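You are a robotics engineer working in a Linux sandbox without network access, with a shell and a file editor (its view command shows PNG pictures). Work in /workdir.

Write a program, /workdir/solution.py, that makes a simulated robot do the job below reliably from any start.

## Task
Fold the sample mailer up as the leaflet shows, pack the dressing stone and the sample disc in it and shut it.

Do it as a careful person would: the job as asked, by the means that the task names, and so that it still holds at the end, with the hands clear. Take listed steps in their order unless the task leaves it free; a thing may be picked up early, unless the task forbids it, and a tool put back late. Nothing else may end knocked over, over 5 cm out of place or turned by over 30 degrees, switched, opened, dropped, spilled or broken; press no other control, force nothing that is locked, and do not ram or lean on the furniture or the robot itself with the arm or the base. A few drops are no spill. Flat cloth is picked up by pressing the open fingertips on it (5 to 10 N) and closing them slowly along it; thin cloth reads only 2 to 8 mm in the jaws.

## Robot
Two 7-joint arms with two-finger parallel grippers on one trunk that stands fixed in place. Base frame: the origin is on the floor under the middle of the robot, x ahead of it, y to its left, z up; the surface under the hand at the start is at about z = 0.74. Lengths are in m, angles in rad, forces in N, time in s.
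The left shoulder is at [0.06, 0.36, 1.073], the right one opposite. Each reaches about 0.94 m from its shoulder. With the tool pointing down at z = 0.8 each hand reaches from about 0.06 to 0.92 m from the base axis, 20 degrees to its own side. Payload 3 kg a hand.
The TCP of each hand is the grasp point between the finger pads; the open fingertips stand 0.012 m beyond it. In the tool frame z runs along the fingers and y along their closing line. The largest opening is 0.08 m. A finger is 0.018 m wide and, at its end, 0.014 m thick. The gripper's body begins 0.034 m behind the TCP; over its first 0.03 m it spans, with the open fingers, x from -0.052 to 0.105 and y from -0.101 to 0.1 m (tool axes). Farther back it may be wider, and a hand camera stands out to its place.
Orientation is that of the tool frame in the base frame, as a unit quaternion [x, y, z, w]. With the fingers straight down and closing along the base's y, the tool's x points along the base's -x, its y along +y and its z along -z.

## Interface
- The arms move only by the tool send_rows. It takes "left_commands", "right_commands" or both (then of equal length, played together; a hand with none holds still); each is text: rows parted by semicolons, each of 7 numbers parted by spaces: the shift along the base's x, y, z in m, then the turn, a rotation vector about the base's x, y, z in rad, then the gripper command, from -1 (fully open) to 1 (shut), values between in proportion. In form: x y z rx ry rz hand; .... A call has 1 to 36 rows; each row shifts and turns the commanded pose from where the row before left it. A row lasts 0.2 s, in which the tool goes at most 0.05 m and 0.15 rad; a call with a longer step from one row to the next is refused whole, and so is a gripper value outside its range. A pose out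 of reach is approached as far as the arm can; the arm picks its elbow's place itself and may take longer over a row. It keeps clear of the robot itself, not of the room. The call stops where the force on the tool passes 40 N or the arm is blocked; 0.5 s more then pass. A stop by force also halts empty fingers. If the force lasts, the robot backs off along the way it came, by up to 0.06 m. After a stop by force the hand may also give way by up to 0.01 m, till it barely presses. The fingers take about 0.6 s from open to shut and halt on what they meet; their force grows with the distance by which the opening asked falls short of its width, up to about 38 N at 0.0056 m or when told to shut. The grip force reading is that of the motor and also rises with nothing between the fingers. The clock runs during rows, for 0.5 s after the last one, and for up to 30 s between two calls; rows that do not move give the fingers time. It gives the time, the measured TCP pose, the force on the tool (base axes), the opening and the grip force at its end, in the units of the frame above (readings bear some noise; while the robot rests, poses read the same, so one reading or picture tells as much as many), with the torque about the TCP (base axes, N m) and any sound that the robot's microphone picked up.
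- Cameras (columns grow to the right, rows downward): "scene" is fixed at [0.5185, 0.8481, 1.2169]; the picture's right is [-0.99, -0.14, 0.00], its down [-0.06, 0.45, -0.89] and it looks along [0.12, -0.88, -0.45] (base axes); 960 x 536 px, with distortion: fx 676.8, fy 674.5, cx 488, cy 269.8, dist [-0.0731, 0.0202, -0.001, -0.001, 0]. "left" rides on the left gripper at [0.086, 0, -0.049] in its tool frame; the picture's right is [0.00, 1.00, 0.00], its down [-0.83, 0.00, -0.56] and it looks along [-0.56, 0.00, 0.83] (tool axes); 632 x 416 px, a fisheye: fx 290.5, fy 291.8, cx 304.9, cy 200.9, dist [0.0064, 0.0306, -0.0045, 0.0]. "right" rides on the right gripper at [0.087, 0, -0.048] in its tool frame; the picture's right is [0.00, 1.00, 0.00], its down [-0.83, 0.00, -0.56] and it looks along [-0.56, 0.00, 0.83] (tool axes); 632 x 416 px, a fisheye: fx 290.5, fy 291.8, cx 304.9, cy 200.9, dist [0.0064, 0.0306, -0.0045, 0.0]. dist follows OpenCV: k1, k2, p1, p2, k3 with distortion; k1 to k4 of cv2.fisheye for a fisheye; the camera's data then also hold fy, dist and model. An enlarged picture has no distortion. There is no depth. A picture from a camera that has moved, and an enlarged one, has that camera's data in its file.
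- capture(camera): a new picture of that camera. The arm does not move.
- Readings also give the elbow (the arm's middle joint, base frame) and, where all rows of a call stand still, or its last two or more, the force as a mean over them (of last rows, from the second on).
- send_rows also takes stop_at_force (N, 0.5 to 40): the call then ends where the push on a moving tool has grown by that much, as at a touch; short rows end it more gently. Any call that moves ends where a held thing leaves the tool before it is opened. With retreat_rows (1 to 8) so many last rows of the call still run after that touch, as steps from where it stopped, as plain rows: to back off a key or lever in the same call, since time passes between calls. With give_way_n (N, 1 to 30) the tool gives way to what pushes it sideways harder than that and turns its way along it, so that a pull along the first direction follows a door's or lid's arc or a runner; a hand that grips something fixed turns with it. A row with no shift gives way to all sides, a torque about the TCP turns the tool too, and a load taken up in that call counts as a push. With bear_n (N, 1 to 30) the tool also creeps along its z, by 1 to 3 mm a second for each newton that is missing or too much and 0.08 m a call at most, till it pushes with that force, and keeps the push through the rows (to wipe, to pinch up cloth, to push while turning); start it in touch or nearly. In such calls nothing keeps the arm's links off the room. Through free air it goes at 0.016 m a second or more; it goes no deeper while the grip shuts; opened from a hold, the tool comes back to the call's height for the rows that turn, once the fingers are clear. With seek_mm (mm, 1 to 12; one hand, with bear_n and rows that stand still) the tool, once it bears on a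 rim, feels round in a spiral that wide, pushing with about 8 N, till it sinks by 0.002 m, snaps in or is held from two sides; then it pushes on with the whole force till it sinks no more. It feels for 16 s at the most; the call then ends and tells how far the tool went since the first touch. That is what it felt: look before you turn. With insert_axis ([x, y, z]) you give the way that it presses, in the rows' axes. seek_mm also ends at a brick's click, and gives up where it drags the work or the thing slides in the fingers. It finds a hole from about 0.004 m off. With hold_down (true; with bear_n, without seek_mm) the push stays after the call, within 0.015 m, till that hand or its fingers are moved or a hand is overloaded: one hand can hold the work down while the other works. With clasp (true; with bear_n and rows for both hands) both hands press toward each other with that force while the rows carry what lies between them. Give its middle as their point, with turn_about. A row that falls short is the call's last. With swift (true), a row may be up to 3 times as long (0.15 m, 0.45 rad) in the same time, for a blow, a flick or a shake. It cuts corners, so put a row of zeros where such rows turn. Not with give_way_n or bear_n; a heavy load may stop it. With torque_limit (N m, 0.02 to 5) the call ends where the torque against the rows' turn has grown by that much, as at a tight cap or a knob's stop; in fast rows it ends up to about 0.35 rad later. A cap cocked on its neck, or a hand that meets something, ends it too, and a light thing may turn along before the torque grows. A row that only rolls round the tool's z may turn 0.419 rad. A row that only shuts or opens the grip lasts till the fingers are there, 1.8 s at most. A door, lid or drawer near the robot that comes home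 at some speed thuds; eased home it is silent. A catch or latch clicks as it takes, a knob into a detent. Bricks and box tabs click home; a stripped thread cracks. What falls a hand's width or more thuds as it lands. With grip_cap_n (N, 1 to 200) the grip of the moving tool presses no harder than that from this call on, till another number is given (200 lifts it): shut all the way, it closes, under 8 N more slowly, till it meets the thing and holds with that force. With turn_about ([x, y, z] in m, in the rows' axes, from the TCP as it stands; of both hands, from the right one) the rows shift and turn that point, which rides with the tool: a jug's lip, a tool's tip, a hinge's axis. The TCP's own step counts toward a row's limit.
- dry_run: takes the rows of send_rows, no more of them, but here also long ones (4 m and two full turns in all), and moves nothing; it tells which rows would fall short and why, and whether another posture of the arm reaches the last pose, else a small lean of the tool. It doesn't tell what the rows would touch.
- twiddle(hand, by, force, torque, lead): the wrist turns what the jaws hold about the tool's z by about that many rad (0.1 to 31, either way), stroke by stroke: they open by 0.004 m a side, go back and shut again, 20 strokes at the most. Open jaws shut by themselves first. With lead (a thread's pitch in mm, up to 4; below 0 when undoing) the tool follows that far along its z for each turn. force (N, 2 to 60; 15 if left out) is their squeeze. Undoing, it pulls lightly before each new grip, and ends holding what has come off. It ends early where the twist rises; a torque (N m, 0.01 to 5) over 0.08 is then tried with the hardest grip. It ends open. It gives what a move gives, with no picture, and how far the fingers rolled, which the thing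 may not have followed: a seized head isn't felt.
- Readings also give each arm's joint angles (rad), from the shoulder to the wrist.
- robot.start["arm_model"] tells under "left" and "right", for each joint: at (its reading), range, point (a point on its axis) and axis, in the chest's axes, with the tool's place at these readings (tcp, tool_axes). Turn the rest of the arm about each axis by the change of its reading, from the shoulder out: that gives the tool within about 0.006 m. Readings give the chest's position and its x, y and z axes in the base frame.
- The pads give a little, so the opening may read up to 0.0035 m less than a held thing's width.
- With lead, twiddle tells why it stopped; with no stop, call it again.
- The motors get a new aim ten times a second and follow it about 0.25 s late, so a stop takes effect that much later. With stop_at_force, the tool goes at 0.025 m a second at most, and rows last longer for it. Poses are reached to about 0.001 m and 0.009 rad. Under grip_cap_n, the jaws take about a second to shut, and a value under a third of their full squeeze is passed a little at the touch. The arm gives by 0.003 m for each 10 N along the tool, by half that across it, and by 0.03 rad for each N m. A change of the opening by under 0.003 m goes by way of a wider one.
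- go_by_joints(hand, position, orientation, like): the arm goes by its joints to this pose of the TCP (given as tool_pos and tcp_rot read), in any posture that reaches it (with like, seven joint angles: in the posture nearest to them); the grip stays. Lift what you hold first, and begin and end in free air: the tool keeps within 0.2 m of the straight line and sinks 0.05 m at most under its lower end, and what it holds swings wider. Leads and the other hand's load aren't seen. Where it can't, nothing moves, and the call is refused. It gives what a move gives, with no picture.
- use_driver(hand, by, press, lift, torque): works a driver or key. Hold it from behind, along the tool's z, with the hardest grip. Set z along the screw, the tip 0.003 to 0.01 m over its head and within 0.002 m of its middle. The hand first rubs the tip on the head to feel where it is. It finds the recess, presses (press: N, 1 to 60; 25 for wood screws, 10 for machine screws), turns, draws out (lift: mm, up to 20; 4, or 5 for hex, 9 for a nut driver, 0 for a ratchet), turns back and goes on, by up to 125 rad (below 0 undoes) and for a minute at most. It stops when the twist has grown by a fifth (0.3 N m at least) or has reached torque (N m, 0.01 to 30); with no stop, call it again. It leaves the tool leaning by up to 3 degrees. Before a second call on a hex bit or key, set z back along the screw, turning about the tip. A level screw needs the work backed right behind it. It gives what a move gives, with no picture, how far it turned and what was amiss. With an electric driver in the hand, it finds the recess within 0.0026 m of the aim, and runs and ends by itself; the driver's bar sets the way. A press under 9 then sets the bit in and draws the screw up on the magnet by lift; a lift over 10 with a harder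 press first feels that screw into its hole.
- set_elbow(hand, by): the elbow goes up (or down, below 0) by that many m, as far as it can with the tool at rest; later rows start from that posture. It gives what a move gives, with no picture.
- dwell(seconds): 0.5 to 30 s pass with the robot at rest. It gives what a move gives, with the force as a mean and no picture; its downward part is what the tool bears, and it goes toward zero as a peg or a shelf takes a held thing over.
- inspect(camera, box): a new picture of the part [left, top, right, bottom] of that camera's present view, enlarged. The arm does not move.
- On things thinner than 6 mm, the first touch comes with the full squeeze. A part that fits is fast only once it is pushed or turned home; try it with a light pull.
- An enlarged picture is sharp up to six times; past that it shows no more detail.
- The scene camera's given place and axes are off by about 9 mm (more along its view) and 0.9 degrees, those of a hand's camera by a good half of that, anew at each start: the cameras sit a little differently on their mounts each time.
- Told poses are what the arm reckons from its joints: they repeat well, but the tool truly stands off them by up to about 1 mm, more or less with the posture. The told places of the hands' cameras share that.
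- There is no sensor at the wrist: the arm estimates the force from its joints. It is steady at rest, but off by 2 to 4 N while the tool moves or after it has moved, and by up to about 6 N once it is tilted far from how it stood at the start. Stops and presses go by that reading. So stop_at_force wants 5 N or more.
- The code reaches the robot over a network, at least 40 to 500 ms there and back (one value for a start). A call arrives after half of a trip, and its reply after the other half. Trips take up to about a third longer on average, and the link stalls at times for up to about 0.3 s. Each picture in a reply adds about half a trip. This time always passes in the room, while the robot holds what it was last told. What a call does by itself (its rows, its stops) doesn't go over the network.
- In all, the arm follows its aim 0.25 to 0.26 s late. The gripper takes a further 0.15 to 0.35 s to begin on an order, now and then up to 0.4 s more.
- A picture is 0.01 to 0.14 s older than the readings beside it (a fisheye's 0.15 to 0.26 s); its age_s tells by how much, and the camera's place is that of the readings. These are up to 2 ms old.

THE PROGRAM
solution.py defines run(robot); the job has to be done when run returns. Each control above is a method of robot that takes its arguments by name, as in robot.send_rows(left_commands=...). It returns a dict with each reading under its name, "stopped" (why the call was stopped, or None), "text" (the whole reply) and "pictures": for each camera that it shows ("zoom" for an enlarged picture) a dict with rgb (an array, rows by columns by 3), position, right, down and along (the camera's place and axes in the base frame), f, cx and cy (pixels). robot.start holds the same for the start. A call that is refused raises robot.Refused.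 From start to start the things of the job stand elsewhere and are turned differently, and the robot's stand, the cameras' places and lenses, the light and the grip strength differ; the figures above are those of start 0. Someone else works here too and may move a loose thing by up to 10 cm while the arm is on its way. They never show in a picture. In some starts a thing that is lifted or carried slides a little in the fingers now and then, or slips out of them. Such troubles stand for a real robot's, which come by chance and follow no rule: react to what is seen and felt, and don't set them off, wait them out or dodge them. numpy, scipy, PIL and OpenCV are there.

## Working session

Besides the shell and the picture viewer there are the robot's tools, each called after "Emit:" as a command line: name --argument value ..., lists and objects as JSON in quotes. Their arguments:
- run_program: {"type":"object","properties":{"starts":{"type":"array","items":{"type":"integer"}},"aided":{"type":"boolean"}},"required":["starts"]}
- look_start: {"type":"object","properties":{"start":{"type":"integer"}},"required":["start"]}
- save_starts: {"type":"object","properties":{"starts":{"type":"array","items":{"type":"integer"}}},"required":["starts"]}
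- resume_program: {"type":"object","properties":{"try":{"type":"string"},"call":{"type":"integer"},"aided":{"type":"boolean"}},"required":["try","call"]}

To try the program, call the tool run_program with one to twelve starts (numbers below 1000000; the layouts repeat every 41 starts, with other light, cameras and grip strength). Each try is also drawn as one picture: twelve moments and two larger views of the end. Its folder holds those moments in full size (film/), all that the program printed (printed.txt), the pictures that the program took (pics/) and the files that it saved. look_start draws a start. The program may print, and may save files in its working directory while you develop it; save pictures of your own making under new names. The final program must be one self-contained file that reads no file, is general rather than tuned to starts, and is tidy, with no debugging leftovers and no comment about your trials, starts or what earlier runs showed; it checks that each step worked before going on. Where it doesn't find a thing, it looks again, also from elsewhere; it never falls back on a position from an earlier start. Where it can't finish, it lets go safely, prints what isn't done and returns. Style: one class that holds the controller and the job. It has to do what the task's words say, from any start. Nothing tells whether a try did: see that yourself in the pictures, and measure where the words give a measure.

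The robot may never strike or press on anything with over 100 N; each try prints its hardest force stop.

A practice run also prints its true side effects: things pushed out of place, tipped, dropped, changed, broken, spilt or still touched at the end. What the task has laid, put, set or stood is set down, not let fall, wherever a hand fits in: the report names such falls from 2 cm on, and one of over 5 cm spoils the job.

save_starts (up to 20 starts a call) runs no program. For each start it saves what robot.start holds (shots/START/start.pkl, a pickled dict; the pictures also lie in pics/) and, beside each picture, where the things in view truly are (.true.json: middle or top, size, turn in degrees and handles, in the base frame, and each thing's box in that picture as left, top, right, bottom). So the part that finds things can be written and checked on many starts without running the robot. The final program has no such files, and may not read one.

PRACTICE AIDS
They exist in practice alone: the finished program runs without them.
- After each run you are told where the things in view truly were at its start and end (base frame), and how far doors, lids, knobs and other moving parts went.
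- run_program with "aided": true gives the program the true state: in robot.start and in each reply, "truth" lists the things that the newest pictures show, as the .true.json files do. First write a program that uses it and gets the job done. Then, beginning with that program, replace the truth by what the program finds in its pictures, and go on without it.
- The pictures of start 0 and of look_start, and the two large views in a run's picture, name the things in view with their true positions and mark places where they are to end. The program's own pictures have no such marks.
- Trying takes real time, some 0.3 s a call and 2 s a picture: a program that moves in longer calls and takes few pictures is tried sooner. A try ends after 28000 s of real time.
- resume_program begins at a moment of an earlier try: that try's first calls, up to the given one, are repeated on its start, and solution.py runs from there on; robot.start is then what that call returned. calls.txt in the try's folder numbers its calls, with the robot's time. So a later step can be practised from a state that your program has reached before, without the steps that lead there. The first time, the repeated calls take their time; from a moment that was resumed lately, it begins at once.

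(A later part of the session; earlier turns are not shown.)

```bash
cd /workdir && cat src/c_look.py src/d_fold.py
```

```text
    # ------------------------------------------------------------------ looking

    def pictures(self, hands):
        self.wait(0.5)
        views = []
        for hand in hands:
            picture = self.robot.capture(camera=hand)["pictures"][hand]
            views.append(read_picture(picture, self.mounts[hand], self.table_warmth.get(hand)))
            self.table_warmth[hand] = views[-1]["table"]
        return views

    def view_from(self, targets, bearing, elevation, distance):
        """Pictures by these hands, each from its own side, of their target points."""
        poses = {}
        for hand, target in targets.items():
            side = vec(cos(bearing), OUTWARD[hand] * sin(bearing), 0)
            tool = (OUTWARD[hand] * bearing, *(62 - elevation) * side[:2])
            camera = target + distance * (cos(elevation) * side + sin(elevation) * Z)
            poses[hand] = within_reach(hand, vec(*(camera - tool_axes(*tool) @ (86, 0, -49)), *tool, OPEN))
        self.fly(poses)
        for hand in poses:
            if np.abs(self.measured(hand) - self.aim[hand])[:6].max() > 3:
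                self.aim[hand] = np.r_[self.measured(hand)[:6], OPEN]
        return self.pictures(targets)

    def overview(self, hands, x, y, elevation):
        return self.view_from({hand: vec(x, y * OUTWARD[hand], 0) for hand in hands},
                              180, elevation, 400 / sin(elevation))

    def survey(self):
        """Finds the blank, learns from it how the hand cameras sit on their mounts, and maps the table."""
        for mount in self.mounts.values():
            mount[:] = 0
        wide = self.overview(HANDS, 490, 230, 86) + self.overview(HANDS, 770, 200, 58)
        self.mailer = find_mailer(wide, self.mailer)
        middle = dict.fromkeys(HANDS, self.in_base((0, 60, 0)))
        close = self.view_from(middle, 125, 52, 420) + self.view_from(middle, 70, 52, 340)
        self.mailer, agreeing = refine(wide + close, self.mailer, {"x": 10, "y": 10, "yaw": 3},
                                       list(self.mounts.values()), (14, 8, 4, 3))
        if min(agreeing[4:]) < 80 or sum(agreeing[:2]) < 0.3 * sum(agreeing[4:]):
            raise Setback("the blank was not seen in one place from all sides")
        self.room = table_room(wide, self.mailer)
        clear = self.room[:, np.abs(MAP[0, :, 1]) < 250] > 0
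        near = MAP[np.argmax(clear[:, 35:-35].all(1)), 0, 0]
        far = MAP[np.flatnonzero(clear.mean(1) > 0.95).max(initial=0), 0, 0]
        self.bench = {"flat": vec(max(min(580, far - 260), near + 205), 0),
                      "box": vec(max(min(560, far - 280), near + 95), 0)}
        for name in ITEM_HAND:
            self.spot(name, wide)
        return True

    def look(self, *choices):
        """Measures the mailer anew with the free hands. For the choices, see fit_mailer."""
        free = dict.fromkeys([hand for hand in HANDS if hand not in self.holds], self.in_base((0, 25, 45)))
        for bearings, distance in (((125, 80), 390), ((140, 100), 470)):
            views = [view for bearing in bearings[:3 - len(free)]
                     for view in self.view_from(free, bearing, 48, distance)]
            mailer = fit_mailer(views, self.mailer, choices)
            if misfit(views, mailer) > 0.05:
                other = fit_mailer(views, find_mailer(views, self.mailer), choices)
                mailer = max(mailer, other, key=lambda state: overlap(views, state))
            if misfit(views, mailer) < 0.1:
                self.mailer = mailer
                return
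        raise Setback("the mailer was not found in the pictures")

    def spot(self, name, views, around=None, reach=80, base=0.0):
        """Looks for an item on the whole table or near a place, and notes where it is."""
        low, high = (MAP[0, 0], MAP[-1, -1]) if around is None else (around[:2] - reach - 60, around[:2] + reach + 60)
        turns = vec(*range(-9, 9)) if name == "stone" else vec(0)
        matches = [match_item(view, name, low, high, 2, base + ITEM_HEIGHT, 10 * turns) for view in views]
        _, x, y, yaw = max(matches)
        score, *place = match_item(views[matches.index(max(matches))], name, (x - 68, y - 68), (x + 68, y + 68),
                                   1, base + ITEM_HEIGHT, yaw + turns)
        if score > 0.55:
            self.items[name] = vec(*place)
        return score > 0.55

    def search(self, name):
        """Looks for an item from one place after another."""
        for x, y, elevation in ((520, 320, 82), (680, 280, 70), (520, 520, 82), (540, 180, 82)):
            if self.spot(name, self.overview([ITEM_HAND[name]], x, y, elevation)):
                return
        raise Setback(f"the {name} was not found")

    # ------------------------------------------------------------------ holding and shifting the mailer

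    def press_on(self, hand, place, pose, sag, slant=(0, 0, 0)):
        """Holds the mailer down with the fingertips."""
        if self.holds.get(hand) != place:
            self.release(*HANDS)
            self.rest(OTHER[hand])
            self.land({hand: pose}, slant=slant)
            self.holds[hand] = place
        self.bear_down(hand, sag)

    def press_flap(self, hand):
        """Holds the near side flap down. Coming at a slant from the lid's side, it also levels a tipped floor."""
        lean = np.interp(self.mailer["x"], (480, 600), (5, 15))
        self.press_on(hand, "flap", self.against((190, 0, -1.5), Z, (0, lean, 0), 0), 9,
                      turn(Z, self.mailer["yaw"]) @ (0, 0.8, 0))
        if self.mailer["floor"] > 5:
            self.mailer["floor"] = 0
            self.look()

    def pinch_front(self, hand, lean):
        """Takes the end of the front wall between the fingers, with the hand leaning out over the side."""
        self.side = OUTWARD[hand]
        out = 25 * cos(self.mailer["front"])
        self.fly({hand: self.at((-62, -54 - out, 88), (180, -lean, 0), 50, (0, 0, 0))})
        self.move({hand: self.at((-57, -54 - out, 53), (180, -lean, 0), 50, (0, 0, 0))}, step=7)
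        self.pinch(hand)
        self.holds[hand] = "front"
        x, y, _ = self.in_base((0, -out, 0))
        self.mailer.update(x=x, y=y, front=90)

    def hold_for(self, worker):
        """Frees a hand for work on its side of the box, while the other holds the box down by the front wall."""
        holder = OTHER[worker]
        self.side = OUTWARD[holder]
        if self.holds.get(holder) != "front":
            self.pinch_front(holder, 42)
            self.bear_down(holder)
            self.release(worker)
        else:
            self.bear_down(holder)

    def drag(self, hand, place, yaw):
        """Slides the mailer by its front wall to a new place and heading."""
        self.release(*HANDS)
        self.rest(OTHER[hand])
        self.pinch_front(hand, 0)
        start, origin, path = self.aim[hand], self.in_base((0, 0, 0)), []
        swing, shift = wrap(yaw - self.mailer["yaw"]), vec(*place, 0) - origin
        for part in steps(0, 1, 1 / max(abs(swing) / 5, np.linalg.norm(shift) / 15, 1)):
            tcp = origin + part * shift + turn(Z, part * swing) @ (start[:3] - origin)
            lean = turn(Z, part * swing) @ (*start[4:6], 0)
            path.append(vec(*(tcp + 3 * Z), start[3] + part * swing, *lean[:2], 0))
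        self.move({hand: path + [raised(path[-1], -3)]})
        self.mailer.update(x=place[0], y=place[1], yaw=yaw)
        self.release(hand)

    def plan_slide(self):
        """The stages of the flat blank on its way to the bench, and the inner corner that each hand pushes in."""
        plans, origin = [], self.in_base((0, 0, 0))[:2]
        for goal, s, far, order in itertools.product((0, 180), (1, -1), ((139.3, 55), (79.5, 216)), (1, -1)):
            swing, shift = wrap(goal - self.mailer["yaw"]), self.bench["flat"] - origin
            parts = steps(0, 1, 8 / (8 + np.linalg.norm(shift) + 3.5 * abs(swing)))
            way = [(*(origin + part * shift), self.mailer["yaw"] + part * swing) for part in parts]
            corners = dict(zip(HANDS[::order], ((s * 139.3, -55, s, -1), (-s * far[0], far[1], -s, 1))))
            tips = {hand: np.array([in_corner(corners[hand], stage, 0, 0)[:2] for stage in way]) for hand in HANDS}
            stretch = max(np.linalg.norm(tips[hand] - SHOULDER[hand][:2], axis=1).max() for hand in HANDS)
            apart = (tips["left"] - tips["right"])[:, 1].min()
            room = min(self.room_at(tip) for hand in HANDS for tip in tips[hand])
            plans.append((min(790 - stretch, (apart - 120) / 2, 2 * room - 40, 50) - abs(swing) / 10, way, corners))
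        return max(plans, key=lambda plan: plan[0])[1:]

    def room_at(self, place):
        return self.room[tuple(np.clip(np.int32((place[:2] - MAP[0, 0, :2]) / CELL), 0, np.int32(self.room.shape) - 1))]

    def lay_across(self):
        """Slides the flat blank between two fingertips till its lid points to the left or right."""
        def tips(stages, slack, heights):
            return {hand: [in_corner(corners[hand], stage, slack, heights[hand]) for stage in stages] for hand in HANDS}

        way, corners = self.plan_slide()
        self.fly({hand: in_corner(corners[hand], way[0], 6, 68.5) for hand in HANDS})
        views = self.pictures(HANDS)
        if misfit(views, self.mailer) > 0.05:
            raise Setback("the blank is no longer where it was seen")
        self.land({hand: in_corner(corners[hand], way[0], 6, -1.5) for hand in HANDS}, 40)
        skim = {hand: max(self.measured(hand)[2] - TIP, -0.5) + 1.3 for hand in HANDS}
        self.move(tips(way[:1] * 2, 6, skim), step=3)
        self.move(tips(way[:1] + way, 1.5, skim))
        self.move(tips(way[-1:], 6, skim))
        self.mailer.update(zip(("x", "y", "yaw"), way[-1]))

    def lies_across(self):
        return np.abs(self.in_mailer(self.bench["flat"])).max() < 14 and abs(wrap(self.mailer["yaw"], 0, 180)) < 7

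    # ------------------------------------------------------------------ the front and back walls

    def facing(self, wall):
        """The hand on this wall's side of a blank that lies across, and the other hand."""
        self.side = -1 if cos(self.mailer["yaw"]) > 0 else 1
        return HANDS[::self.side if wall == "front" else -self.side]

    def tip_floor(self, worker, holder, hold):
        """Swings the floor up by the front wall's edge, against the back wall that is held down."""
        def tip(out, z):
            return self.at((30, 54 - out, z), (180, 0, 1), OPEN, (0, OPEN / 2 + PAD, TIP))

        length, start = 168.4, self.mailer["back"]
        if start < 3:
            self.land({worker: tip(length + 7, -1.5)})
            table = self.give(worker)[2] - 1.5
            self.move({worker: tip(length + 7, table + 0.9)}, step=1.2)
            for out in steps(length + 2.5, length - 9.5, 1.5):
                self.move({worker: tip(out, table + 0.9)}, step=2)
                push = self.give(worker) @ (tip(1, 0) - tip(0, 0))[:3]
                if push > 0.6:
                    break
            start, radius = 0, out - 1.7 * (3.2 - push)
            self.move({worker: [tip(out + 1.7 * push + 0.8, table + z) for z in (0.9, -1)] + [tip(radius, table - 1)]},
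                      step=1.2)
        else:
            start, radius, table = start - 2, length - 5, 0
            self.reach_in(worker, tip(length + 10, radius * sin(start)))
        arc = [a for a in (0.5, 1, 2, 3.5, 5, 7.5, 10, *steps(12, 20, 2.5), *steps(22, 82, 3)) if a > start]
        self.move({worker: [tip(radius * cos(a), table + radius * sin(a)) for a in arc],
                   holder: [hold(a) for a in arc]})
        self.wait(4)
        self.move({worker: [tip(*np.interp(a, (35, 50), (length + 15, radius)) * vec(cos(a), sin(a)))
                            for a in steps(80, 35, 5)]})
        self.mailer["back"] = 39

    def crease_walls(self):
        """Tips the floor up so that the front wall stands free, then takes that wall and turns it upright."""
        def hold(floor):
            lean, relief = blend([(14, 3, 0), (30, 9, 0.5), (50, 18, 3.5), (82, 34, 5)], floor)
            return self.at((30, 79, sunk + relief), (90, 0, lean), 0, (8, 0, TIP))

        def astride(floor, wall, width=0):
            point = vec(30, 54 - 108 * cos(floor) - 44 * cos(wall), 1.5 + 108 * sin(floor) + 44 * sin(wall))
            return self.at(point, (0, 0, wall - 90), width, (0, 0, 0))

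        worker, holder = self.facing("front")
        sunk = 1.5
        self.press_on(holder, "back", hold(0), 7.5)
        sunk += (self.aim[holder] - hold(0))[2]
        if self.mailer["back"] < 32:
            self.tip_floor(worker, holder, hold)
        else:
            self.move({holder: [hold(a) for a in steps(14, 70, 4)]})
        self.mailer["floor"] = self.mailer["back"]
        self.look(TIPPED)
        floor, wall = self.mailer["floor"], self.mailer["floor"] + self.mailer["front"]
        if floor < 31:
            raise Setback("the floor did not stay up")
        self.reach_in(worker, astride(floor, wall, OPEN), back=45)
        self.pinch(worker)
        self.release(holder)
        self.rest(holder)
        self.move({worker: [astride(floor * (1 - part), wall + (90 - wall) * part) for part in steps(0, 1, 0.05)]})
        self.move({worker: [astride(0, a) for a in steps(90, 66, 6)]})
        self.let_go(worker)

    def raise_front(self):
        """Presses the front wall well past upright, so that it stays up."""
        def push(angle):
            radius, lean = blend([(90, 51, 1.5), (150, 50, -4)], angle)
            return self.at((45, -53 - radius * cos(angle) - 1.5 * sin(angle), 2.5 + radius * sin(angle)),
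                           (180, -15, lean), OPEN, (5, OPEN / 2 + PAD, TIP))

        worker, holder = self.facing("front")
        self.press_flap(holder)
        self.reach_in(worker, push(30) + np.r_[turn(Z, self.mailer["yaw"]) @ (0, -16, 0), 0, 0, 0, 0], back=40)
        self.move({worker: [push(a) for a in (*steps(30, 125, 8), *steps(129, 154, 2.5))]})
        self.wait(10)
        self.move({worker: [push(a) for a in steps(145, 72, 8)]})
        self.mailer.update({"left front ear": -13, "right front ear": -13})
        self.release(holder)

    def raise_back(self):
        """Swings the lid up and presses the back wall well past upright, so that it stays up."""
        def push(angle):
            radius, lean = blend([(30, 203, 60), (88, 195, 48), (122, 62, 35), (150, 57, 20)], angle)
            point = (18, 54 + radius * cos(angle) + 1.5 * sin(angle), 1.5 + radius * sin(angle) - 1.5 * cos(angle))
            return self.at(point, (90, 0, lean), 0, (-8.5, 0, TIP))

        worker, holder = self.facing("back")
        start = min(self.mailer["back"], 85) - 8
        self.press_flap(holder)
        self.reach_in(worker, push(start), back=45)
        self.move({worker: [push(a) for a in (*steps(start, 88, 5), *steps(91, 122, 3), *steps(126, 152.5, 2))]})
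        self.wait(12)
        self.move({worker: [push(a) for a in steps(145, 72, 4)]})
        self.move({worker: self.shifted(worker, back=60)}, step=20)
        self.mailer.update({"back": 87, "left back ear": -13, "right back ear": -13})
        self.release(holder)

    # ------------------------------------------------------------------ the ears and the sides

    def fold_ear(self, hand, wall):
        """Sweeps an ear inward, far past square, so that it stays about square."""
        sweep = {"back": [(-24, 45, 40, 372, 37, -3), (-8, 43, 37, 354, 39, -2), (15, 41, 30, 330, 40, -2),
                          (40, 41, 30, 315, 35, -2), (65, 40, 30, 300, 35, -5), (95, 39, 30, 285, 33, -10),
                          (125, 38, 30, 275, 33, -8), (160, 37, 30, 270, 33, -8)],
                 "front": [(-35, 42, 30, 265, 40, -8), (-15, 39, 30, 265, 40, -8), (160, 37, 30, 272, 35, 12)]}[wall]

        def push(angle):
            out, up, *tool = blend(sweep, angle)
            ear = f"right {wall} ear"
            angles = {"front": 90, "back": np.interp(angle, (0, 90, 160), (84, 83, 66)), ear: angle}
            return self.behind(ear, (90 + out, (54 + up) * (1 if wall == "back" else -1)), angles, tool)

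        start = max(self.mailer[f"{hand} {wall} ear"] - 30, sweep[0][0], -30)
        self.reach_in(hand, push(start), None if wall == "back" else 110)
        self.move({hand: [push(a) for a in (*steps(start, 90, 9), *steps(100, 140, 8), *steps(144, 158, 4))]})
        self.wait(5)
        self.move({hand: [push(a) for a in steps(150, 72, 12)]})
        self.move({hand: self.shifted(hand, (0, 0, 20), back=45)}, step=25)
        self.mailer[f"{hand} {wall} ear"] = 93

    def fold_ears(self, hand):
        self.hold_for(hand)
        for wall in ("back", "front"):
            if self.mailer[f"{hand} {wall} ear"] < 76:
                self.fold_ear(hand, wall)

    def stand_back(self, hand):
        """Pushes a wing of the lid forward, which brings the back wall upright."""
        def push(angle, u=115):
            return self.at((u, 54 + 115 * cos(angle), 115 * sin(angle)), (0, 48, 0), 0)

        self.hold_for(hand)
        start = max(self.mailer["back"] - 26, 25)
        self.fly({hand: push(start, 170)})
        self.move({hand: push(start)}, step=25)
        self.move({hand: [push(a) for a in (*steps(start, 84, 4.5), *steps(80, 68, 4))] + [push(68, 175)]})

    def raise_side(self, hand, tip):
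        """Lifts the box to get a finger against the end of a side flap, and swings the flap upright."""
        holder = OTHER[hand]
        held, pivot = raised(self.aim[holder], self.give(holder)[2] - 1.5), self.in_base((0, -54, 0))
        lifts = []
        for height in (0, 1.5, 3, 5, 8, 11, 14, 17, 19):
            swing = turn(turn(Z, self.mailer["yaw"]) @ X, min(height / 3, 6))
            place = pivot + swing @ (held[:3] - pivot) + height * Z
            lifts.append(vec(*place, *tool_angles(swing @ tool_axes(*held[3:6])), 0))
        self.reach_in(hand, tip(145, 4), back=25)
        self.move({holder: lifts})
        self.move({hand: tip(134, 3)})
        edge = self.feel(hand, [tip(out, 3) for out in (126, 123, 120, 117)])
        self.move({hand: tip(123 + edge, 3), holder: lifts[::-1]})
        self.bear_down(holder, 8)
        path = []
        for angle in (*steps(7, 30, 3), *steps(35, 68, 6), *steps(72, 89, 4)):
            radius, lean = blend([(6, 123.7 + edge, 0), (14, 124 + edge, 5), (30, 125 + edge, 20),
                                  (68, 125 + edge, 20), (89, 109, 20)], angle)
            path.append(tip(radius * cos(angle), 2 + radius * sin(angle), lean, 12))
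        self.move({hand: path})

    def roll_side(self, hand):
        """Raises a side flap, curls it over the ears, and squeezes it till its tabs click home."""
        width = 58

        def tip(out, z, lean=0.0, depth=0.0):
            return self.at((93.3 + out, -28, z), (270, lean, 0), width, (0, width / 2 + PAD, TIP - depth))

        def astride(z, lean=0.0, opening=width):
            return self.at((88, -28, z), (270, lean, 0), opening)

        def hug(angle, lean, opening):
            point = (95 + 48 * cos(angle), -28, 48 * sin(angle))
            return self.at(point, (270, lean, 0), opening, (0, -opening / 2, TIP))

        if self.mailer["back"] < 81:
            self.stand_back(hand)
        self.hold_for(hand)
        self.bear_down(OTHER[hand], 8)
        outer, clicks = self.mailer[hand + " outer"], self.clicks
        if self.mailer[hand + " top"] + self.mailer[hand + " inner"] > 60:
            self.reach_in(hand, hug(outer - 14, 35, 70))
            self.move({hand: [hug(a, 35, 70) for a in steps(outer - 14, 88, 5)] + [hug(88, 30, 36), hug(88, 0, 36)]})
        else:
            if outer < 10:
                self.raise_side(hand, tip)
            else:
                self.reach_in(hand, tip(140, 112 * sin(outer) - 10, 20))
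                self.move({hand: [tip(109 * cos(a), 109 * sin(a), 20, 12) for a in steps(outer, 89, 4)]}, step=10)
            self.move({hand: [tip(*np.interp(a, (90, 165), (36, 47)) * vec(cos(a), sin(a)) + (0, 62.5), 18)
                              for a in (*steps(88, 125, 6), *steps(132, 165, 8))]})
            self.move({hand: astride(52, 10)}, step=4)
        self.move({hand: [astride(38), astride(20)]}, step=4)
        self.bear_down(OTHER[hand], 3.5)
        for height in (15, 13, 12, 12, 11, 11):
            with self.stops_allowed_near({hand: astride(20)}, 11):
                self.grip(hand, 0)
                self.grip(hand, 12.6)
                self.move({hand: astride(height, 0, 12.6)}, step=1.2)
            if self.clicks > clicks + 1:
                break
        if self.clicks > clicks:
            self.latched.add(hand)
            self.mailer.update({hand + " outer": 90, hand + " top": 81, hand + " inner": 98})
        with self.stops_allowed_near({hand: astride(20)}, 11):
            self.move({hand: astride(20, 0, 12.6)}, step=3)
        self.grip(hand, 26)
        self.move({hand: self.shifted(hand, back=60)}, step=25)

    def side_latched(self, hand):
        """Whether the tabs were heard to click home. If not, it measures how far the side has sprung back."""
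        curls = [(a, 0, 0) for a in range(0, 60, 5)] + [(a, 52, 63) for a in range(30, 75, 5)] + [(88, 70, 102)]
        states = [dict(zip((hand + " outer", hand + " top", hand + " inner"), curl)) for curl in curls]
        self.look(*[] if hand in self.latched else [states])
        return hand in self.latched
```

```bash
cd /workdir && cat src/e_items.py src/f_shut.py src/g_run.py; cat mk.sh final.sh sum.sh seg.sh
```

```text
    # ------------------------------------------------------------------ the stone and the disc

    def over_item(self, name, place, heading):
        """The pose that grips an item lying at this place, with the camera about on this side."""
        heading = wrap(place[2], heading, 180) if name == "stone" else heading
        return vec(*place[:2], TIP + 5, heading, 0, 0, 60 if name == "stone" else OPEN)

    def pick(self, name):
        """Looks at an item from just above it, grips it and lifts it off the table."""
        hand = ITEM_HAND[name]
        for _ in range(4):
            expected = self.over_item(name, self.items[name], 125 * OUTWARD[hand])
            self.fly({hand: raised(expected, 50)})
            if not self.spot(name, self.pictures([hand]), expected):
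                self.search(name)
                continue
            grasp = self.over_item(name, self.items[name], expected[3])
            if np.abs(grasp - expected)[:4].max() < 10:
                break
        else:
            raise Setback(f"the {name} was not where it had been seen")
        self.move({hand: [raised(grasp, height) for height in (35, 22, 16, 11, 7, 3, 0)]})
        if self.grip(hand, 0) < 12:
            raise Setback(f"the fingers missed the {name}")
        self.carried = name
        self.move({hand: raised(self.aim[hand], 15)}, step=8)

    def drop_off(self):
        hand = ITEM_HAND[self.carried]
        self.carried = None
        self.grip(hand, self.measured(hand)[6] + 5.5)
        self.move({hand: raised(self.aim[hand], 70)}, step=15)

    def set_down(self, place):
        """Takes the carried item to a place on the table."""
        hand = ITEM_HAND[self.carried]
        if self.measured(hand)[6] < 12:
            self.carried = None
            raise Setback("the item slipped out of the fingers")
        self.move({hand: np.r_[place[:2], self.aim[hand][2:]]}, step=25)
        self.move({hand: np.r_[place[:2], TIP + 6, self.aim[hand][3:]]}, step=6)
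        self.items[self.carried][:2] = place[:2]
        self.drop_off()

    def parking(self, name, spare=0.0):
        """The place nearest to an item that is clear of the work."""
        stages = [{**self.mailer, "x": x, "y": y, "yaw": yaw} for x, y, yaw in self.plan_slide()[0][::4]]
        swept = np.vstack([rims(stage)[0][::3, :2] for stage in stages])
        outward = MAP[..., 1] * OUTWARD[ITEM_HAND[name]]
        places = MAP[(self.room > 50 + spare) & (outward > 435 + spare) & (outward < 640 - spare)
                     & (MAP[..., 0] < 700 - spare)][:, :2]
        for place in places[np.argsort(np.linalg.norm(places - self.items[name][:2], axis=1))]:
            if np.linalg.norm(swept - place, axis=1).min() > 80 + spare:
                return place
        raise Setback(f"there is no room for the {name} beside the work")

    def parked(self, name):
        return name in self.items and np.linalg.norm(self.parking(name) - self.items[name][:2]) < 2 * CELL

    def park(self):
        """Puts the items aside, out of the way of the folding."""
        for name, hand in ITEM_HAND.items():
            if name not in self.items:
                self.search(name)
            if not self.parked(name):
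                self.rest(OTHER[hand])
                self.pick(name)
                self.set_down(self.parking(name, 20))

    def pack(self, name):
        """Lays an item in the box, clear of where the wings and the tuck flap go."""
        hand = ITEM_HAND[name]
        gap = np.linalg.norm(rims(self.mailer)[0][:, :2] - self.items[name][:2], axis=1).min()
        if gap < 115:
            self.drag(OTHER[hand], self.in_base((OUTWARD[hand] * (135 - gap), 0, 0))[:2], -90)
            self.look()
        if name == "stone":
            self.hold_for(hand)
            goal = self.at((25, 2, 20.5), (37, 0, 0), 0)
        else:
            self.release(*HANDS)
            self.look()
            self.rest(OTHER[hand])
            self.side = 1
            goal = self.at((-27, 20, 21.5), (270, 0, 0), 0)
        self.pick(name)
        beside = np.r_[goal[0], goal[1] + 185 * OUTWARD[hand], self.aim[hand][2], goal[3:]]
        self.move({hand: [beside, np.r_[beside[:2], goal[2] + 60, goal[3:]], raised(goal, 60)]}, step=30)
        self.move({hand: goal}, step=7)
        self.drop_off()

    def packed(self, name):
        """Looks for the item in the box, and then on the table."""
        middle = self.in_base((0, 0, 20))
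        if not self.spot(name, self.view_from({ITEM_HAND[name]: middle}, 100, 72, 290), middle, base=3):
            self.search(name)
        self.rest(ITEM_HAND[name])
        return (np.abs(self.in_mailer(self.items[name])) < (80, 50)).all()

    # ------------------------------------------------------------------ the lid

    def lid_slope(self):
        """0 with the lid laid back level, 90 with it upright, 180 with it shut."""
        return self.mailer["back"] + self.mailer["lid"]

    def on_lid(self, slope, u, along, above=0.0):
        """The point that far along the lid from its hinge and above its inner side, with the lid at this slope."""
        hinge = vec(u, 54 + 61 * cos(self.mailer["back"]), 1.5 + 61 * sin(self.mailer["back"]))
        return hinge + turn(X, slope) @ (0, along, above)

    def open_lid(self):
        """Takes the lid by its tuck flap and lays it back, which creases the flap too."""
        def astride(slope, bend, width=0):
            point = self.on_lid(slope, 35, 104.6 + 32 * cos(bend), 32 * sin(bend))
            return self.at(point, (0, 0, 90 - slope - bend), width, (0, 0, 0))

        self.hold_for("right")
        slope, bend = self.lid_slope(), self.mailer["tuck"]
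        self.reach_in("right", astride(slope, bend, 64), back=50)
        self.pinch("right")
        self.mailer["back"] = 83
        self.move({"right": [astride(slope, a) for a in steps(bend, max(bend, 25), 4)]
                   + [astride(a, np.interp(a, (-22, slope), (112, max(bend, 25)))) for a in steps(slope, -22, 5)]})
        self.wait(6)
        self.move({"right": [astride(a, np.interp(a, (-22, 14), (112, 68))) for a in steps(-22, 14, 7)]})
        self.let_go("right")
        self.mailer.update(back=85, lid=-64, tuck=64)

    def fold_wing(self, hand):
        """Bends a wing of the laid-back lid up, then presses it far past square, so that it stays about square."""
        def astride(angle, width=0):
            tool = tool_angles(turn(X, slope) @ tool_axes(270, 90 - angle, 0))
            return self.at(self.on_lid(slope, 82 + 36 * cos(angle), 66, 36 * sin(angle)), tool, width, (0, 0, 0))

        def push(angle):
            angles = {"back": 83, "lid": np.interp(angle, (95, 145), (slope, -34)) - 83, "right wing": angle}
            return self.behind("right wing", (122, 188), angles, (270, np.interp(angle, (50, 100), (42, 25)), 0))

        self.hold_for(hand)
        slope, start = self.lid_slope(), max(self.mailer[hand + " wing"], 26)
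        self.reach_in(hand, astride(start, 66), 150, 45)
        self.pinch(hand)
        self.move({hand: [astride(a) for a in (*steps(start, 105, 7), *steps(98, 60, 7))]})
        self.grip(hand, OPEN)
        self.move({hand: [push(a) for a in (*steps(55, 100, 9), *steps(105, 147 if start < 70 else 156, 4))]}, step=12)
        self.wait(5)
        self.move({hand: [push(a) for a in steps(140, 72, 8)]})
        self.move({hand: self.shifted(hand, (0, 0, 20), back=45)}, step=25)

    def press_rim(self):
        self.side = 1
        self.press_on("left", "rim", self.at((-92.5, -25, 62.5), (180, -50, 0), 0, (8.5, 0, TIP)), 7)

    def raise_lid(self):
        """Swings the lid over the box till its wings are inside."""
        def push(slope, u=None):
            depth, lean = blend([(45, 73, 58), (90, 66, 55)], slope)
            return self.against(self.on_lid(slope, (u or depth) + 5, 84, -1.5), turn(X, slope) @ -Z, (0, lean, 0), 1, 0)

        self.release(*HANDS)
        self.look()
        self.press_rim()
        start = self.lid_slope() - 8
        self.fly({"right": push(start, 110)})
        self.move({"right": push(start)}, step=12)
        self.move({"right": [push(a) for a in steps(start, 156, 5)]})
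        self.wait(4)
        self.move({"right": [push(a) for a in steps(150, 102, 7)] + [push(102, 130)]}, step=20)
        self.mailer.update(back=90, lid=18)

    def tuck_in(self):
        """Straddles the ridge between lid and tuck flap, steers the flap into the box and presses the lid shut."""
        width = 52

        def astride(slope, bend, down):
            front = self.on_lid(slope, 0, 104.6 + down * cos(bend) + 1.5 * sin(bend), down * sin(bend) - 1.5 * cos(bend))
            roll = slope - 180 + np.arcsin((down * sin(bend) - 1.5 * cos(bend) + 1.5) / width) / RAD
            return self.at(front, (0, 0, -roll), width, (0, width / 2, TIP))

        def follow(stages):
            self.move({"right": [astride(*stage) for first, last in zip(stages, stages[1:])
                                 for stage in np.linspace(first, last, 7)[1:]]})

        self.press_rim()
        slope, bend = self.lid_slope(), self.mailer["tuck"]
        bending = [(slope - 5, bend, 41), (max(slope, 120), bend, 41), (max(slope, 130), 88, 42),
                   (max(slope, 139), 108, 42), (149, 110, 40), (156, 108, 30), (158, 106, 26)]
        shutting = [bending[-1], (165, 98, 14), (173, 92, 4), (180, 90, -1.5), (181.7, 90, -1.5)]
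        if slope < 155:
            self.reach_in("right", astride(*bending[0]), back=40)
            follow(bending)
        else:
            shutting = [(slope - 3, 90, -1.5), (slope / 2 + 90, 90, -1.5), *shutting[-2:]]
            self.reach_in("right", astride(*shutting[0]), back=30)
        self.release("left")
        follow(shutting)
        self.wait(12)
        self.move({"right": raised(self.aim["right"], 15)}, step=3)
        self.mailer.update(lid=90, tuck=90)

    def lid_shut(self):
        """Looks across the box from low down on both sides, where a lid that is ajar stands out against the table."""
        if self.lid_slope() > 150:
            views = self.view_from(dict.fromkeys(HANDS, self.in_base((0, 0, 60))), 90, 17, 300)
            self.mailer = fit_mailer(views, self.mailer, [LID_AJAR])
        return self.lid_slope() > 176

    # ------------------------------------------------------------------ the whole job

    def plan(self):
        """The steps: what each is for, what does it, the states it may leave, and the test that it worked."""
        def past(angle, *panels):
            return lambda: all(self.mailer[panel] > angle for panel in panels)

        yield "survey the table", self.survey, None, lambda: self.room is not None
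        yield "put the items aside", self.park, [], lambda: all(map(self.parked, ITEM_HAND))
        yield "lay the blank across", self.lay_across, [], self.lies_across
        yield "crease the walls", self.crease_walls, [TIPPED, span("front", 0, 68)], past(25, "front")
        yield "raise the front wall", self.raise_front, [TIPPED, span("front", 20, 100)], past(76, "front")
        yield "raise the back wall", self.raise_back, [TIPPED], past(78, "back")
        yield ("turn the mailer to face the robot",
               lambda: self.drag(self.facing("back")[0], self.bench["box"], -90), [],
               lambda: abs(wrap(self.mailer["yaw"] + 90)) < 8 and abs(self.in_mailer(self.bench["box"])).max() < 25)
        for hand in ("right", "left"):
            ears = [hand + " back ear", hand + " front ear"]
            yield f"fold the {hand} ears in", partial(self.fold_ears, hand), [BACK, *ears], past(76, *ears)
        yield "stand the back wall up", partial(self.stand_back, "left"), [BACK], past(81, "back")
        for hand in ("left", "right"):
            yield f"roll the {hand} side over", partial(self.roll_side, hand), None, partial(self.side_latched, hand)
        yield "lay the lid back", self.open_lid, [LID_OPEN], lambda: self.lid_slope() < 35 and self.mailer["tuck"] > 45
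        for name in ITEM_HAND:
            yield f"pack the {name}", partial(self.pack, name), [], partial(self.packed, name)
        for hand in HANDS:
            wing = hand + " wing"
            yield f"fold the {wing} in", partial(self.fold_wing, hand), [wing], past(81, wing)
        yield "raise the lid", self.raise_lid, [span("lid", -80, 60)], lambda: self.lid_slope() > 95
        yield "shut the lid", self.tuck_in, [LID_OPEN + LID_AJAR], self.lid_shut

    def attempt(self, action):
        """Runs an action. After a setback it takes the hands away and returns None."""
        try:
            return bool(action())
        except Setback as setback:
            print("Setback:", setback)
            self.withdraw()
            return None

    def carry_out(self, action, choices, worked):
        """Does a step, and does it again while the pictures show that it has not worked."""
        def check():
            if choices is not None:
                self.look(*choices)
            return worked()

        for _ in range(5):
            self.attempt(self.unwind)
            self.attempt(action)
            done = self.attempt(check)
            if done is None:
                done = self.attempt(check)
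            if done is not False:
                return bool(done)
        return False

    def run(self):
        plan = list(self.plan())
        while plan and self.carry_out(*plan[0][1:]):
            plan.pop(0)
        self.attempt(lambda: self.release(*HANDS))
        self.attempt(lambda: self.rest(*HANDS))
        print("Not done: " + "; ".join(step[0] for step in plan) if plan else "The mailer is folded, packed and shut.")


#!/bin/bash
# usage: mk.sh [runs/X/Scall_step.pkl] <<< "python body using j"   (dev build)
cd /workdir; (cat src/*.py dev/hook.py; echo "def run(robot):"; echo "    global TRUTH"; echo "    j=Dev(Spy(robot))"
[ -n "$1" ] && python3 -c "
import sys,re,pickle,numpy as np
f='$1'; c,i=re.findall(r'S(\d+)_(\d+)',f)[0]; d=pickle.load(open(f,'rb'))
if int(i)>2: d['room']=np.ones((2,2))
print('    j.restore(%r,%s,%s)'%(pickle.dumps(d).hex(),i,c))"
echo "    try:"; sed 's/^/        /'; echo "    except Exception: log('CRASH',traceback.format_exc()[-900:])") > solution.py; python3 -m py_compile solution.py
#!/bin/bash
cd /workdir; (cat src/*.py; echo "def run(robot):"; echo "    MailerJob(robot).run()") > solution.py; python3 -m py_compile solution.py; wc -l solution.py
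#!/bin/bash
# summary of newest (or given) run
cd /workdir; date +%T; n=${1:-$(ls -d runs/* | tail -1 | cut -c6-8)}
for d in runs/${n}_*; do echo "== $d steps: $(grep STEP $d/log.txt | cut -c6-7 | uniq -c | awk '{if($1>1)printf "%sx%s ",$2,$1; l=$2} END{print "last " l}') unw $(grep -c JOINTS $d/log.txt)"; grep -E "PRINT|TEXT|OFF|LOWELB|REFUSED|Error:" $d/log.txt | grep -v "heard: click\|roll_side.*OFF\|PRINT Setback: stopped" | sed -E 's/ d=\[.*(TEXT|OFF)/ \1/; s/\(the readings.*//; s/, approached as far as the arm can//' | cut -c1-200 | head -8; done
#!/bin/bash
# usage: seg.sh run_start from to  (step numbers)
sed -n "/STEP $2/,/STEP $3/p" /workdir/runs/$1/log.txt | grep -v "fly t=[0-9]*$" | grep -v "File\|PRINT" | sed -E 's/(act|check)\.[a-z_]*\.?//; s/ +/ /g' | cut -c1-${4:-160}
```

```bash
cd /workdir && cat dev/hook.py; ./seg.sh 059_start55 03 99 200 | head -120
```

```text
import pickle,builtins,sys,time,traceback
np.set_printoptions(precision=1,suppress=True,linewidth=200)
def log(*a):
    with open('log.txt','a') as f: builtins.print(*a,file=f)
def print(*a): log('PRINT',*[str(x)[:200] for x in a])
NAMES={'front wall':'front','back wall':'back','lid':'lid','tuck flap':'tuck'}
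for w_ in HANDS:
    for a_,b_ in(('front ear',)*2,('back ear',)*2,('outer wall','outer'),('wall top','top'),('inner wall','inner'),('lid wing','wing')): NAMES[w_+' '+a_]=w_+' '+b_
def short(n): return n if ' ' not in n else n[0].upper()+''.join(w[0] for w in n.split()[1:])
TRUTH=False
class Spy:
    def __init__(s,r): s.r=r; s.start=r.start; s.Refused=r.Refused; s.T={}; s.q={}; s.n=0; s.fresh={}; s.job=None; s.told={}; s.take(r.start)
    def take(s,r):
        if r.get('truth'):
            s.fresh={t['name'].replace('sample mailer ','').replace('sample ','').replace('dressing ',''):t for t in r['truth']}; s.T.update(s.fresh)
            for n,t in s.fresh.items():
                if n in NAMES: s.q[NAMES[n]]=t['now']
    def truth(s):
        if 'mailer' not in s.T: return None
        q=dict(s.q,floor=s.T['mailer']['tilt'] if s.T['mailer']['tilt']>4 else 0); T=fold(q); a=[];b=[]
        known=lambda p: p=='floor' or p in q and known(PANELS[p][0])
        for n,t in s.fresh.items():
            if n in NAMES and known(PANELS[NAMES[n]][0]): R,d=T[NAMES[n]]; a.append(R@PANELS[NAMES[n]][1]+d); b.append(t['pivot'])
        if len(a)<3: return None
        a=np.array(a)[:,:2]@(1,1j); b=1000*np.array(b)[:,:2]@(1,1j)
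        for _ in range(6):
            r=((b-b.mean())*np.conj(a-a.mean())).sum(); r/=abs(r); o=b.mean()-r*a.mean(); e=abs(b-o-r*a)
            if e.max()<2 or len(a)<4: break
            a,b=a[e<e.max()],b[e<e.max()]
        return dict(q,x=o.real,y=o.imag,yaw=np.angle(r)/RAD)
    def diff(s,m):
        t=s.truth()
        return f" d={(turn(Z,-m['yaw'])@(t['x']-m['x'],t['y']-m['y'],0))[:2]} {wrap(t['yaw']-m['yaw']):.1f}" if t else ''
    def __getattr__(s,name):
        def call(**kw):
            try: r=getattr(s.r,name)(**kw)
            except s.Refused as e: log('REFUSED',name,str(e)[:300]); raise
            if name=='go_by_joints': log('JOINTS',kw['hand'],r['t'],r[kw['hand']+'_joint angles'],r['stopped'],1000*(vec(*r[kw['hand']+'_tool_pos'])-kw['position']))
            s.n+=1; s.take(r); return r
        return call
def where():
    f=sys._getframe(2); o=[]
    while f and f.f_code.co_name not in('attempt','run'):
        if f.f_code.co_name[0]!='<' and f.f_code.co_name!='move' and f.f_code.co_name not in o[-1:]: o.append(f.f_code.co_name)
        f=f.f_back
    return '.'.join(o[::-1])
class Dev(MailerJob):
    views=(); k=0
    def send(s,paths):
        try: return MailerJob.send(s,paths)
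        finally:
            R=s.robot; w=where(); o=f"#{R.n} {w} t={s.reading['t']:.0f}"
            for n,a in R.q.items():
                if abs(a-R.told.get(n,0))>1.5: o+=f" {short(n)}={a:.0f}"; R.told[n]=a
            if not w.endswith('fly'):
                o+=R.diff(s.mailer)+(f" tilt{R.T['mailer']['tilt']}" if R.T.get('mailer',{}).get('tilt') else '')
                for h in HANDS:
                    F=turn(Z,-s.mailer['yaw'])@s.reading[h+'_ft_force']
                    if np.linalg.norm(F)>6.5: o+=f" |{h[0]} e={turn(Z,-s.mailer['yaw'])@s.give(h)} F={np.round(F).astype(int)}"
                    if abs(s.measured(h)[6]-s.aim[h][6])>1: o+=f" {h[0]}w={s.measured(h)[6]:.1f}"
            for h in HANDS:
                if s.reading[h+'_elbow'][2]<0.95: o+=f" LOWELBOW {h} {s.reading[h+'_elbow']}"
                e=np.abs(s.measured(h)-s.aim[h])[:6].max()
                if e>4 and h not in s.holds and np.linalg.norm(s.reading[h+'_ft_force'])<7: o+=f" OFF {h} {s.aim[h]} {(s.measured(h)-s.aim[h])[:6]} {s.reading[h+'_joint angles']}"
            ex=[l[:200] for l in s.reading['text'].split('\n') if not l.startswith(('left_','right_','chest','t:','left joints','right joints','stops so'))]
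            log(o,*(['TEXT',ex] if ex else []))
            with open('joints.txt','a') as f:
                for h in paths: builtins.print(f"#{R.n} {w} {h[0]}",np.round(s.aim[h]).astype(int),np.round(s.reading[h+'_joint angles'],1),file=f)
    def pictures(s,hands):
        v=MailerJob.pictures(s,hands); s.views=[*s.views,*v]; return v
    def dump(s,tag,**d):
        s.k+=1
        V=[{**{k:x for k,x in v.items() if k not in('card','tint','rgb','light')},'png':cv2.imencode('.png',v['rgb'])[1]} for v in s.views]; s.views=()
        pickle.dump(dict(d,views=V,truth=s.robot.truth(),T=dict(s.robot.T),tag=tag),open(f'L{s.k:02d}_{tag}.pkl','wb'))
    def report(s,tag):
        t=s.robot.truth(); m=s.mailer
        log(f"LOOK{s.k} {tag} #{s.robot.n} {vec(m['x'],m['y'],m['yaw'])}"+s.robot.diff(m),*[f"{short(n)}={m[n]:.0f}"+(f"/{t[n]:.0f}" if t and n in t else '') for n in PANELS if abs(m[n]-s.before[n])>3 or t and abs(m[n]-t.get(n,m[n]))>(3 if 'ear' not in n else 8)])
        if TRUTH and t: s.mailer={**m,**t}
    def survey(s):
        s.before=dict(s.mailer)
        try: return MailerJob.survey(s)
        finally: s.dump('survey'); s.report('survey'); log(s.mounts,s.bench,s.items,{n:(s.robot.T[n]['centre'],s.robot.T[n]['yaw']) for n in ITEM_HAND if n in s.robot.T})
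    def look(s,*choices):
        if s.views: s.dump('other',before=dict(s.mailer))
        s.before=dict(s.mailer)
        try: MailerJob.look(s,*choices)
        except Setback as e:
            if not TRUTH or 'not found' not in str(e): raise
            log('LOOKFAIL')
        finally:
            fit=misfit(s.views[-2:],s.mailer) if s.views else -1
            s.dump(s.tag,before=s.before,choices=choices,after=dict(s.mailer)); s.report(s.tag+' %.3f'%fit)
    def spot(s,name,views,around=None,reach=80,base=0.):
        ok=MailerJob.spot(s,name,views,around,reach,base); t=s.robot.T.get(name)
        log('SPOT',name,ok,s.items.get(name),t and (t['centre'],t['yaw']))
        if len(views)==1: s.dump('spot',name=name,around=around,base=base)
        return ok
    first=0; last=99
    def plan(s):
        for i,p in enumerate(MailerJob.plan(s)):
            def act(p=p,i=i):
                s.tag='%02d'%i+''.join(w for w in p[0].split() if w!='the')[:14]; log('STEP',s.tag,'#%d'%s.robot.n)
                pickle.dump({k:v for k,v in s.__dict__.items() if k not in('robot','reading','views','first','last')}|{'q':s.robot.q},open(f'S{s.robot.n+s.base}_{i}.pkl','wb'))
                s.tries=getattr(s,'tries',[])+[i]
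                if s.tries.count(i)>s.limit: raise SystemError('dev limit')
                return p[1]()
            if s.first<=i<=s.last: yield (p[0],act,*p[2:])
    base=0; limit=9
    def restore(s,hexed,first,base):
        d=pickle.loads(bytes.fromhex(hexed)); s.robot.q={**d.pop('q'),**s.robot.q}; d.pop('tries',0); s.__dict__.update(d); s.first=first; s.base=base; s.k=0
STEP 03creasewalls #56
#59 press_on.land t=106 d=[ 1. -1.] 0.0
#60 press_on.bear_down t=108 d=[ 0.5 -1.1] 0.0 |r e=[-0.6 0.1 7.3] F=[ 5 1 17]
#62 tip_floor.land t=116 d=[ 0.5 -1.3] 0.1 |r e=[-0.5 0. 7.1] F=[ 4 1 16]
#63 tip_floor t=117 d=[ 0.5 -1.3] 0.1 |r e=[-0.5 0. 7.1] F=[ 4 1 16]
#64 tip_floor t=119 d=[ 0.5 -1.3] 0.1 |r e=[-0.5 0. 7.1] F=[ 4 1 17]
#65 tip_floor t=120 d=[ 0.5 -1.3] 0.1 |r e=[-0.5 0. 7.1] F=[ 4 1 17]
#66 tip_floor t=122 d=[ 0.4 -1.3] 0.0 |l e=[-0.1 -4.1 0.9] F=[ 0 -10 2] lw=78.0 |r e=[-0.5 0. 7.1] F=[ 4 1 17]
#67 tip_floor t=129 front=8 Ro=2 back=63 d=[-0.3 0.9] -0.1 tilt63 lw=78.9 |r e=[-1.5 -0.6 2.7] F=[0 0 8] TEXT ['left hand out of reach, approached as far as the arm can: row 28 (row 28: the arm would 
#68 withdraw t=130 d=[-0.2 1. ] -0.1 tilt63 lw=78.9 |r e=[-1.5 -0.6 2.6] F=[1 0 8]
#69 withdraw t=131 front=1 back=23 d=[ 0. -0.1] 0.0 tilt23 |r e=[-1.5 -1.2 2.7] F=[ 1 -1 8] TEXT ['left hand out of reach, approached as far as the arm can: row 1 (row 1: the arm would meet the other 
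#70 withdraw t=132 d=[ 0.5 -1.6] 0.3 tilt23 OFF right [545.5 -84.6 18. -87.3 1.6 -34. 0. ] [-0.3 1.3 0. -0.2 -0.6 7.7] [0.009, 0.661, 0.478, 2.199, 0.682, 0.23, -1.901]
#71 withdraw t=134 d=[ 0.7 -1.5] 0.3 tilt23 OFF right [ 546.8 -112.5 79.5 -87.3 1.6 -34. 0. ] [-0.4 1.4 -1.3 -0.2 -0.6 7.7] [-0.059, 0.471, 0.489, 2.283, 0.674, 0.354, -1.874]
#72 view_from.fly t=138 OFF right [ 476.5 -166.2 308.1 -125. -8. -11.5 80. ] [-0.5 1.7 -1.3 -0. 4.3 6.2] [0.044, -0.302, 0.37, 2.466, 0.218, 0.873, -0.691]
LOOK7 03creasewalls 0.004 #75 [570.5 -5. 183.1] d=[ 1. -1.2] 0.0 floor=25/23 front=-4/1 back=26/23 lid=-3/0 tuck=4/0
STEP 03creasewalls #75
#78 press_on.land t=148 d=[ 0.8 -1. ] -0.0 tilt23 |r e=[-0.3 0.2 1.8] F=[3 0 7]
#79 press_on.bear_down t=150 Lo=2 d=[ 0.6 -1.2] -0.0 tilt23 |r e=[-0.6 0. 7.2] F=[ 7 2 19]
#81 tip_floor.reach_in t=157 d=[ 0.4 -1.3] -0.1 tilt23 |r e=[-1.1 -0.1 7.2] F=[ 7 1 19]
#82 tip_floor t=162 d=[ 0.7 -1.6] 0.1 tilt22 |r e=[-0.8 -0.2 2.9] F=[ 0 -3 7]
#84 tip_floor t=169 d=[ 0.7 -1.6] 0.1 tilt22 |r e=[-0.7 -0.2 2.9] F=[1 0 8]
LOOK8 03creasewalls 0.008 #90 [570.7 -6.5 183.1] d=[ 1.2 -2.9] 0.2 floor=23/22 front=-5/0 back=23/22 tuck=3/0
#91 withdraw t=181 d=[ 1.2 -2.9] 0.2 tilt22 |r e=[-0.5 0. 2.9] F=[0 0 7]
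#92 withdraw t=182 d=[ 1.1 -2.8] 0.1 tilt22
#93 withdraw t=184 d=[ 1.1 -2.7] 0.1 tilt22
LOOK9 03creasewalls 0.004 #97 [570.3 -4.5 183.2] d=[ 0.9 -0.9] 0.0 front=-4/0 back=25/22 lid=-3/0 tuck=4/0
JOINTS right 196.0 [0.119, -0.281, -0.052, 2.461, -0.005, 0.962, -0.714] None [0.6 0.1 0.1]
STEP 03creasewalls #99
#102 press_on.land t=205 d=[ 0.8 -0.8] -0.0 tilt22 |r e=[ 0.7 -0. 2. ] F=[2 0 7]
#103 press_on.bear_down t=206 d=[ 0.5 -1. ] 0.0 tilt22 |r e=[ 0.5 -0.1 7.2] F=[ 6 2 18]
#105 tip_floor.reach_in t=214 d=[ 0.5 -1.1] 0.0 tilt22 |r e=[ 0.2 -0.3 7.2] F=[ 6 2 19]
#106 tip_floor t=219 d=[-0.6 -1.4] -0.1 tilt22 |r e=[-0.9 -0.3 2.7] F=[ 0 -3 9]
#108 tip_floor t=226 d=[-0.6 -1.4] -0.1 tilt22 |r e=[-0.8 -0.3 2.7] F=[ 2 -1 9]
LOOK10 03creasewalls 0.009 #114 [571.8 -6.2 183.1] d=[ 0.9 -3.2] 0.1 floor=23/22 front=-6/0 back=22/22 lid=0/0
#115 withdraw t=238 d=[ 0.9 -3.2] 0.1 tilt22 |r e=[-0.7 -0.3 2.7] F=[ 2 -2 10]
#116 withdraw t=239 d=[ 1.9 -3.1] 0.1 tilt22
#117 withdraw t=241 d=[ 2. -3.] 0.1 tilt22
LOOK11 03creasewalls 0.004 #121 [570.7 -4.1 183.2] d=[ 1. -0.9] 0.0 front=-4/0 back=25/22 lid=-3/0 tuck=4/0
JOINTS right 250.8 [-0.262, -0.3, 0.321, 2.464, 0.115, 0.965, -0.806] None [0.5 0.5 0.1]
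STEP 03creasewalls #123
CRASH Traceback (most recent call last):
 j.limit=3; j.run()
 ~~~~~^^
 while plan and self.carry_out(*plan[0][1:]):
 ~~~~~~~~~~~~~~^^^^^^^^^^^^^^
 self.attempt(action)
 ~~~~~~~~~~~~^^^^^^^^
 return bool(action())
 ~~~~~~^^
 if s.tries.count(i)>s.limit: raise SystemError('dev limit')
 ^^^^^^^^^^^^^^^^^^^^^^^^^^^^^^
SystemError: dev limit
```

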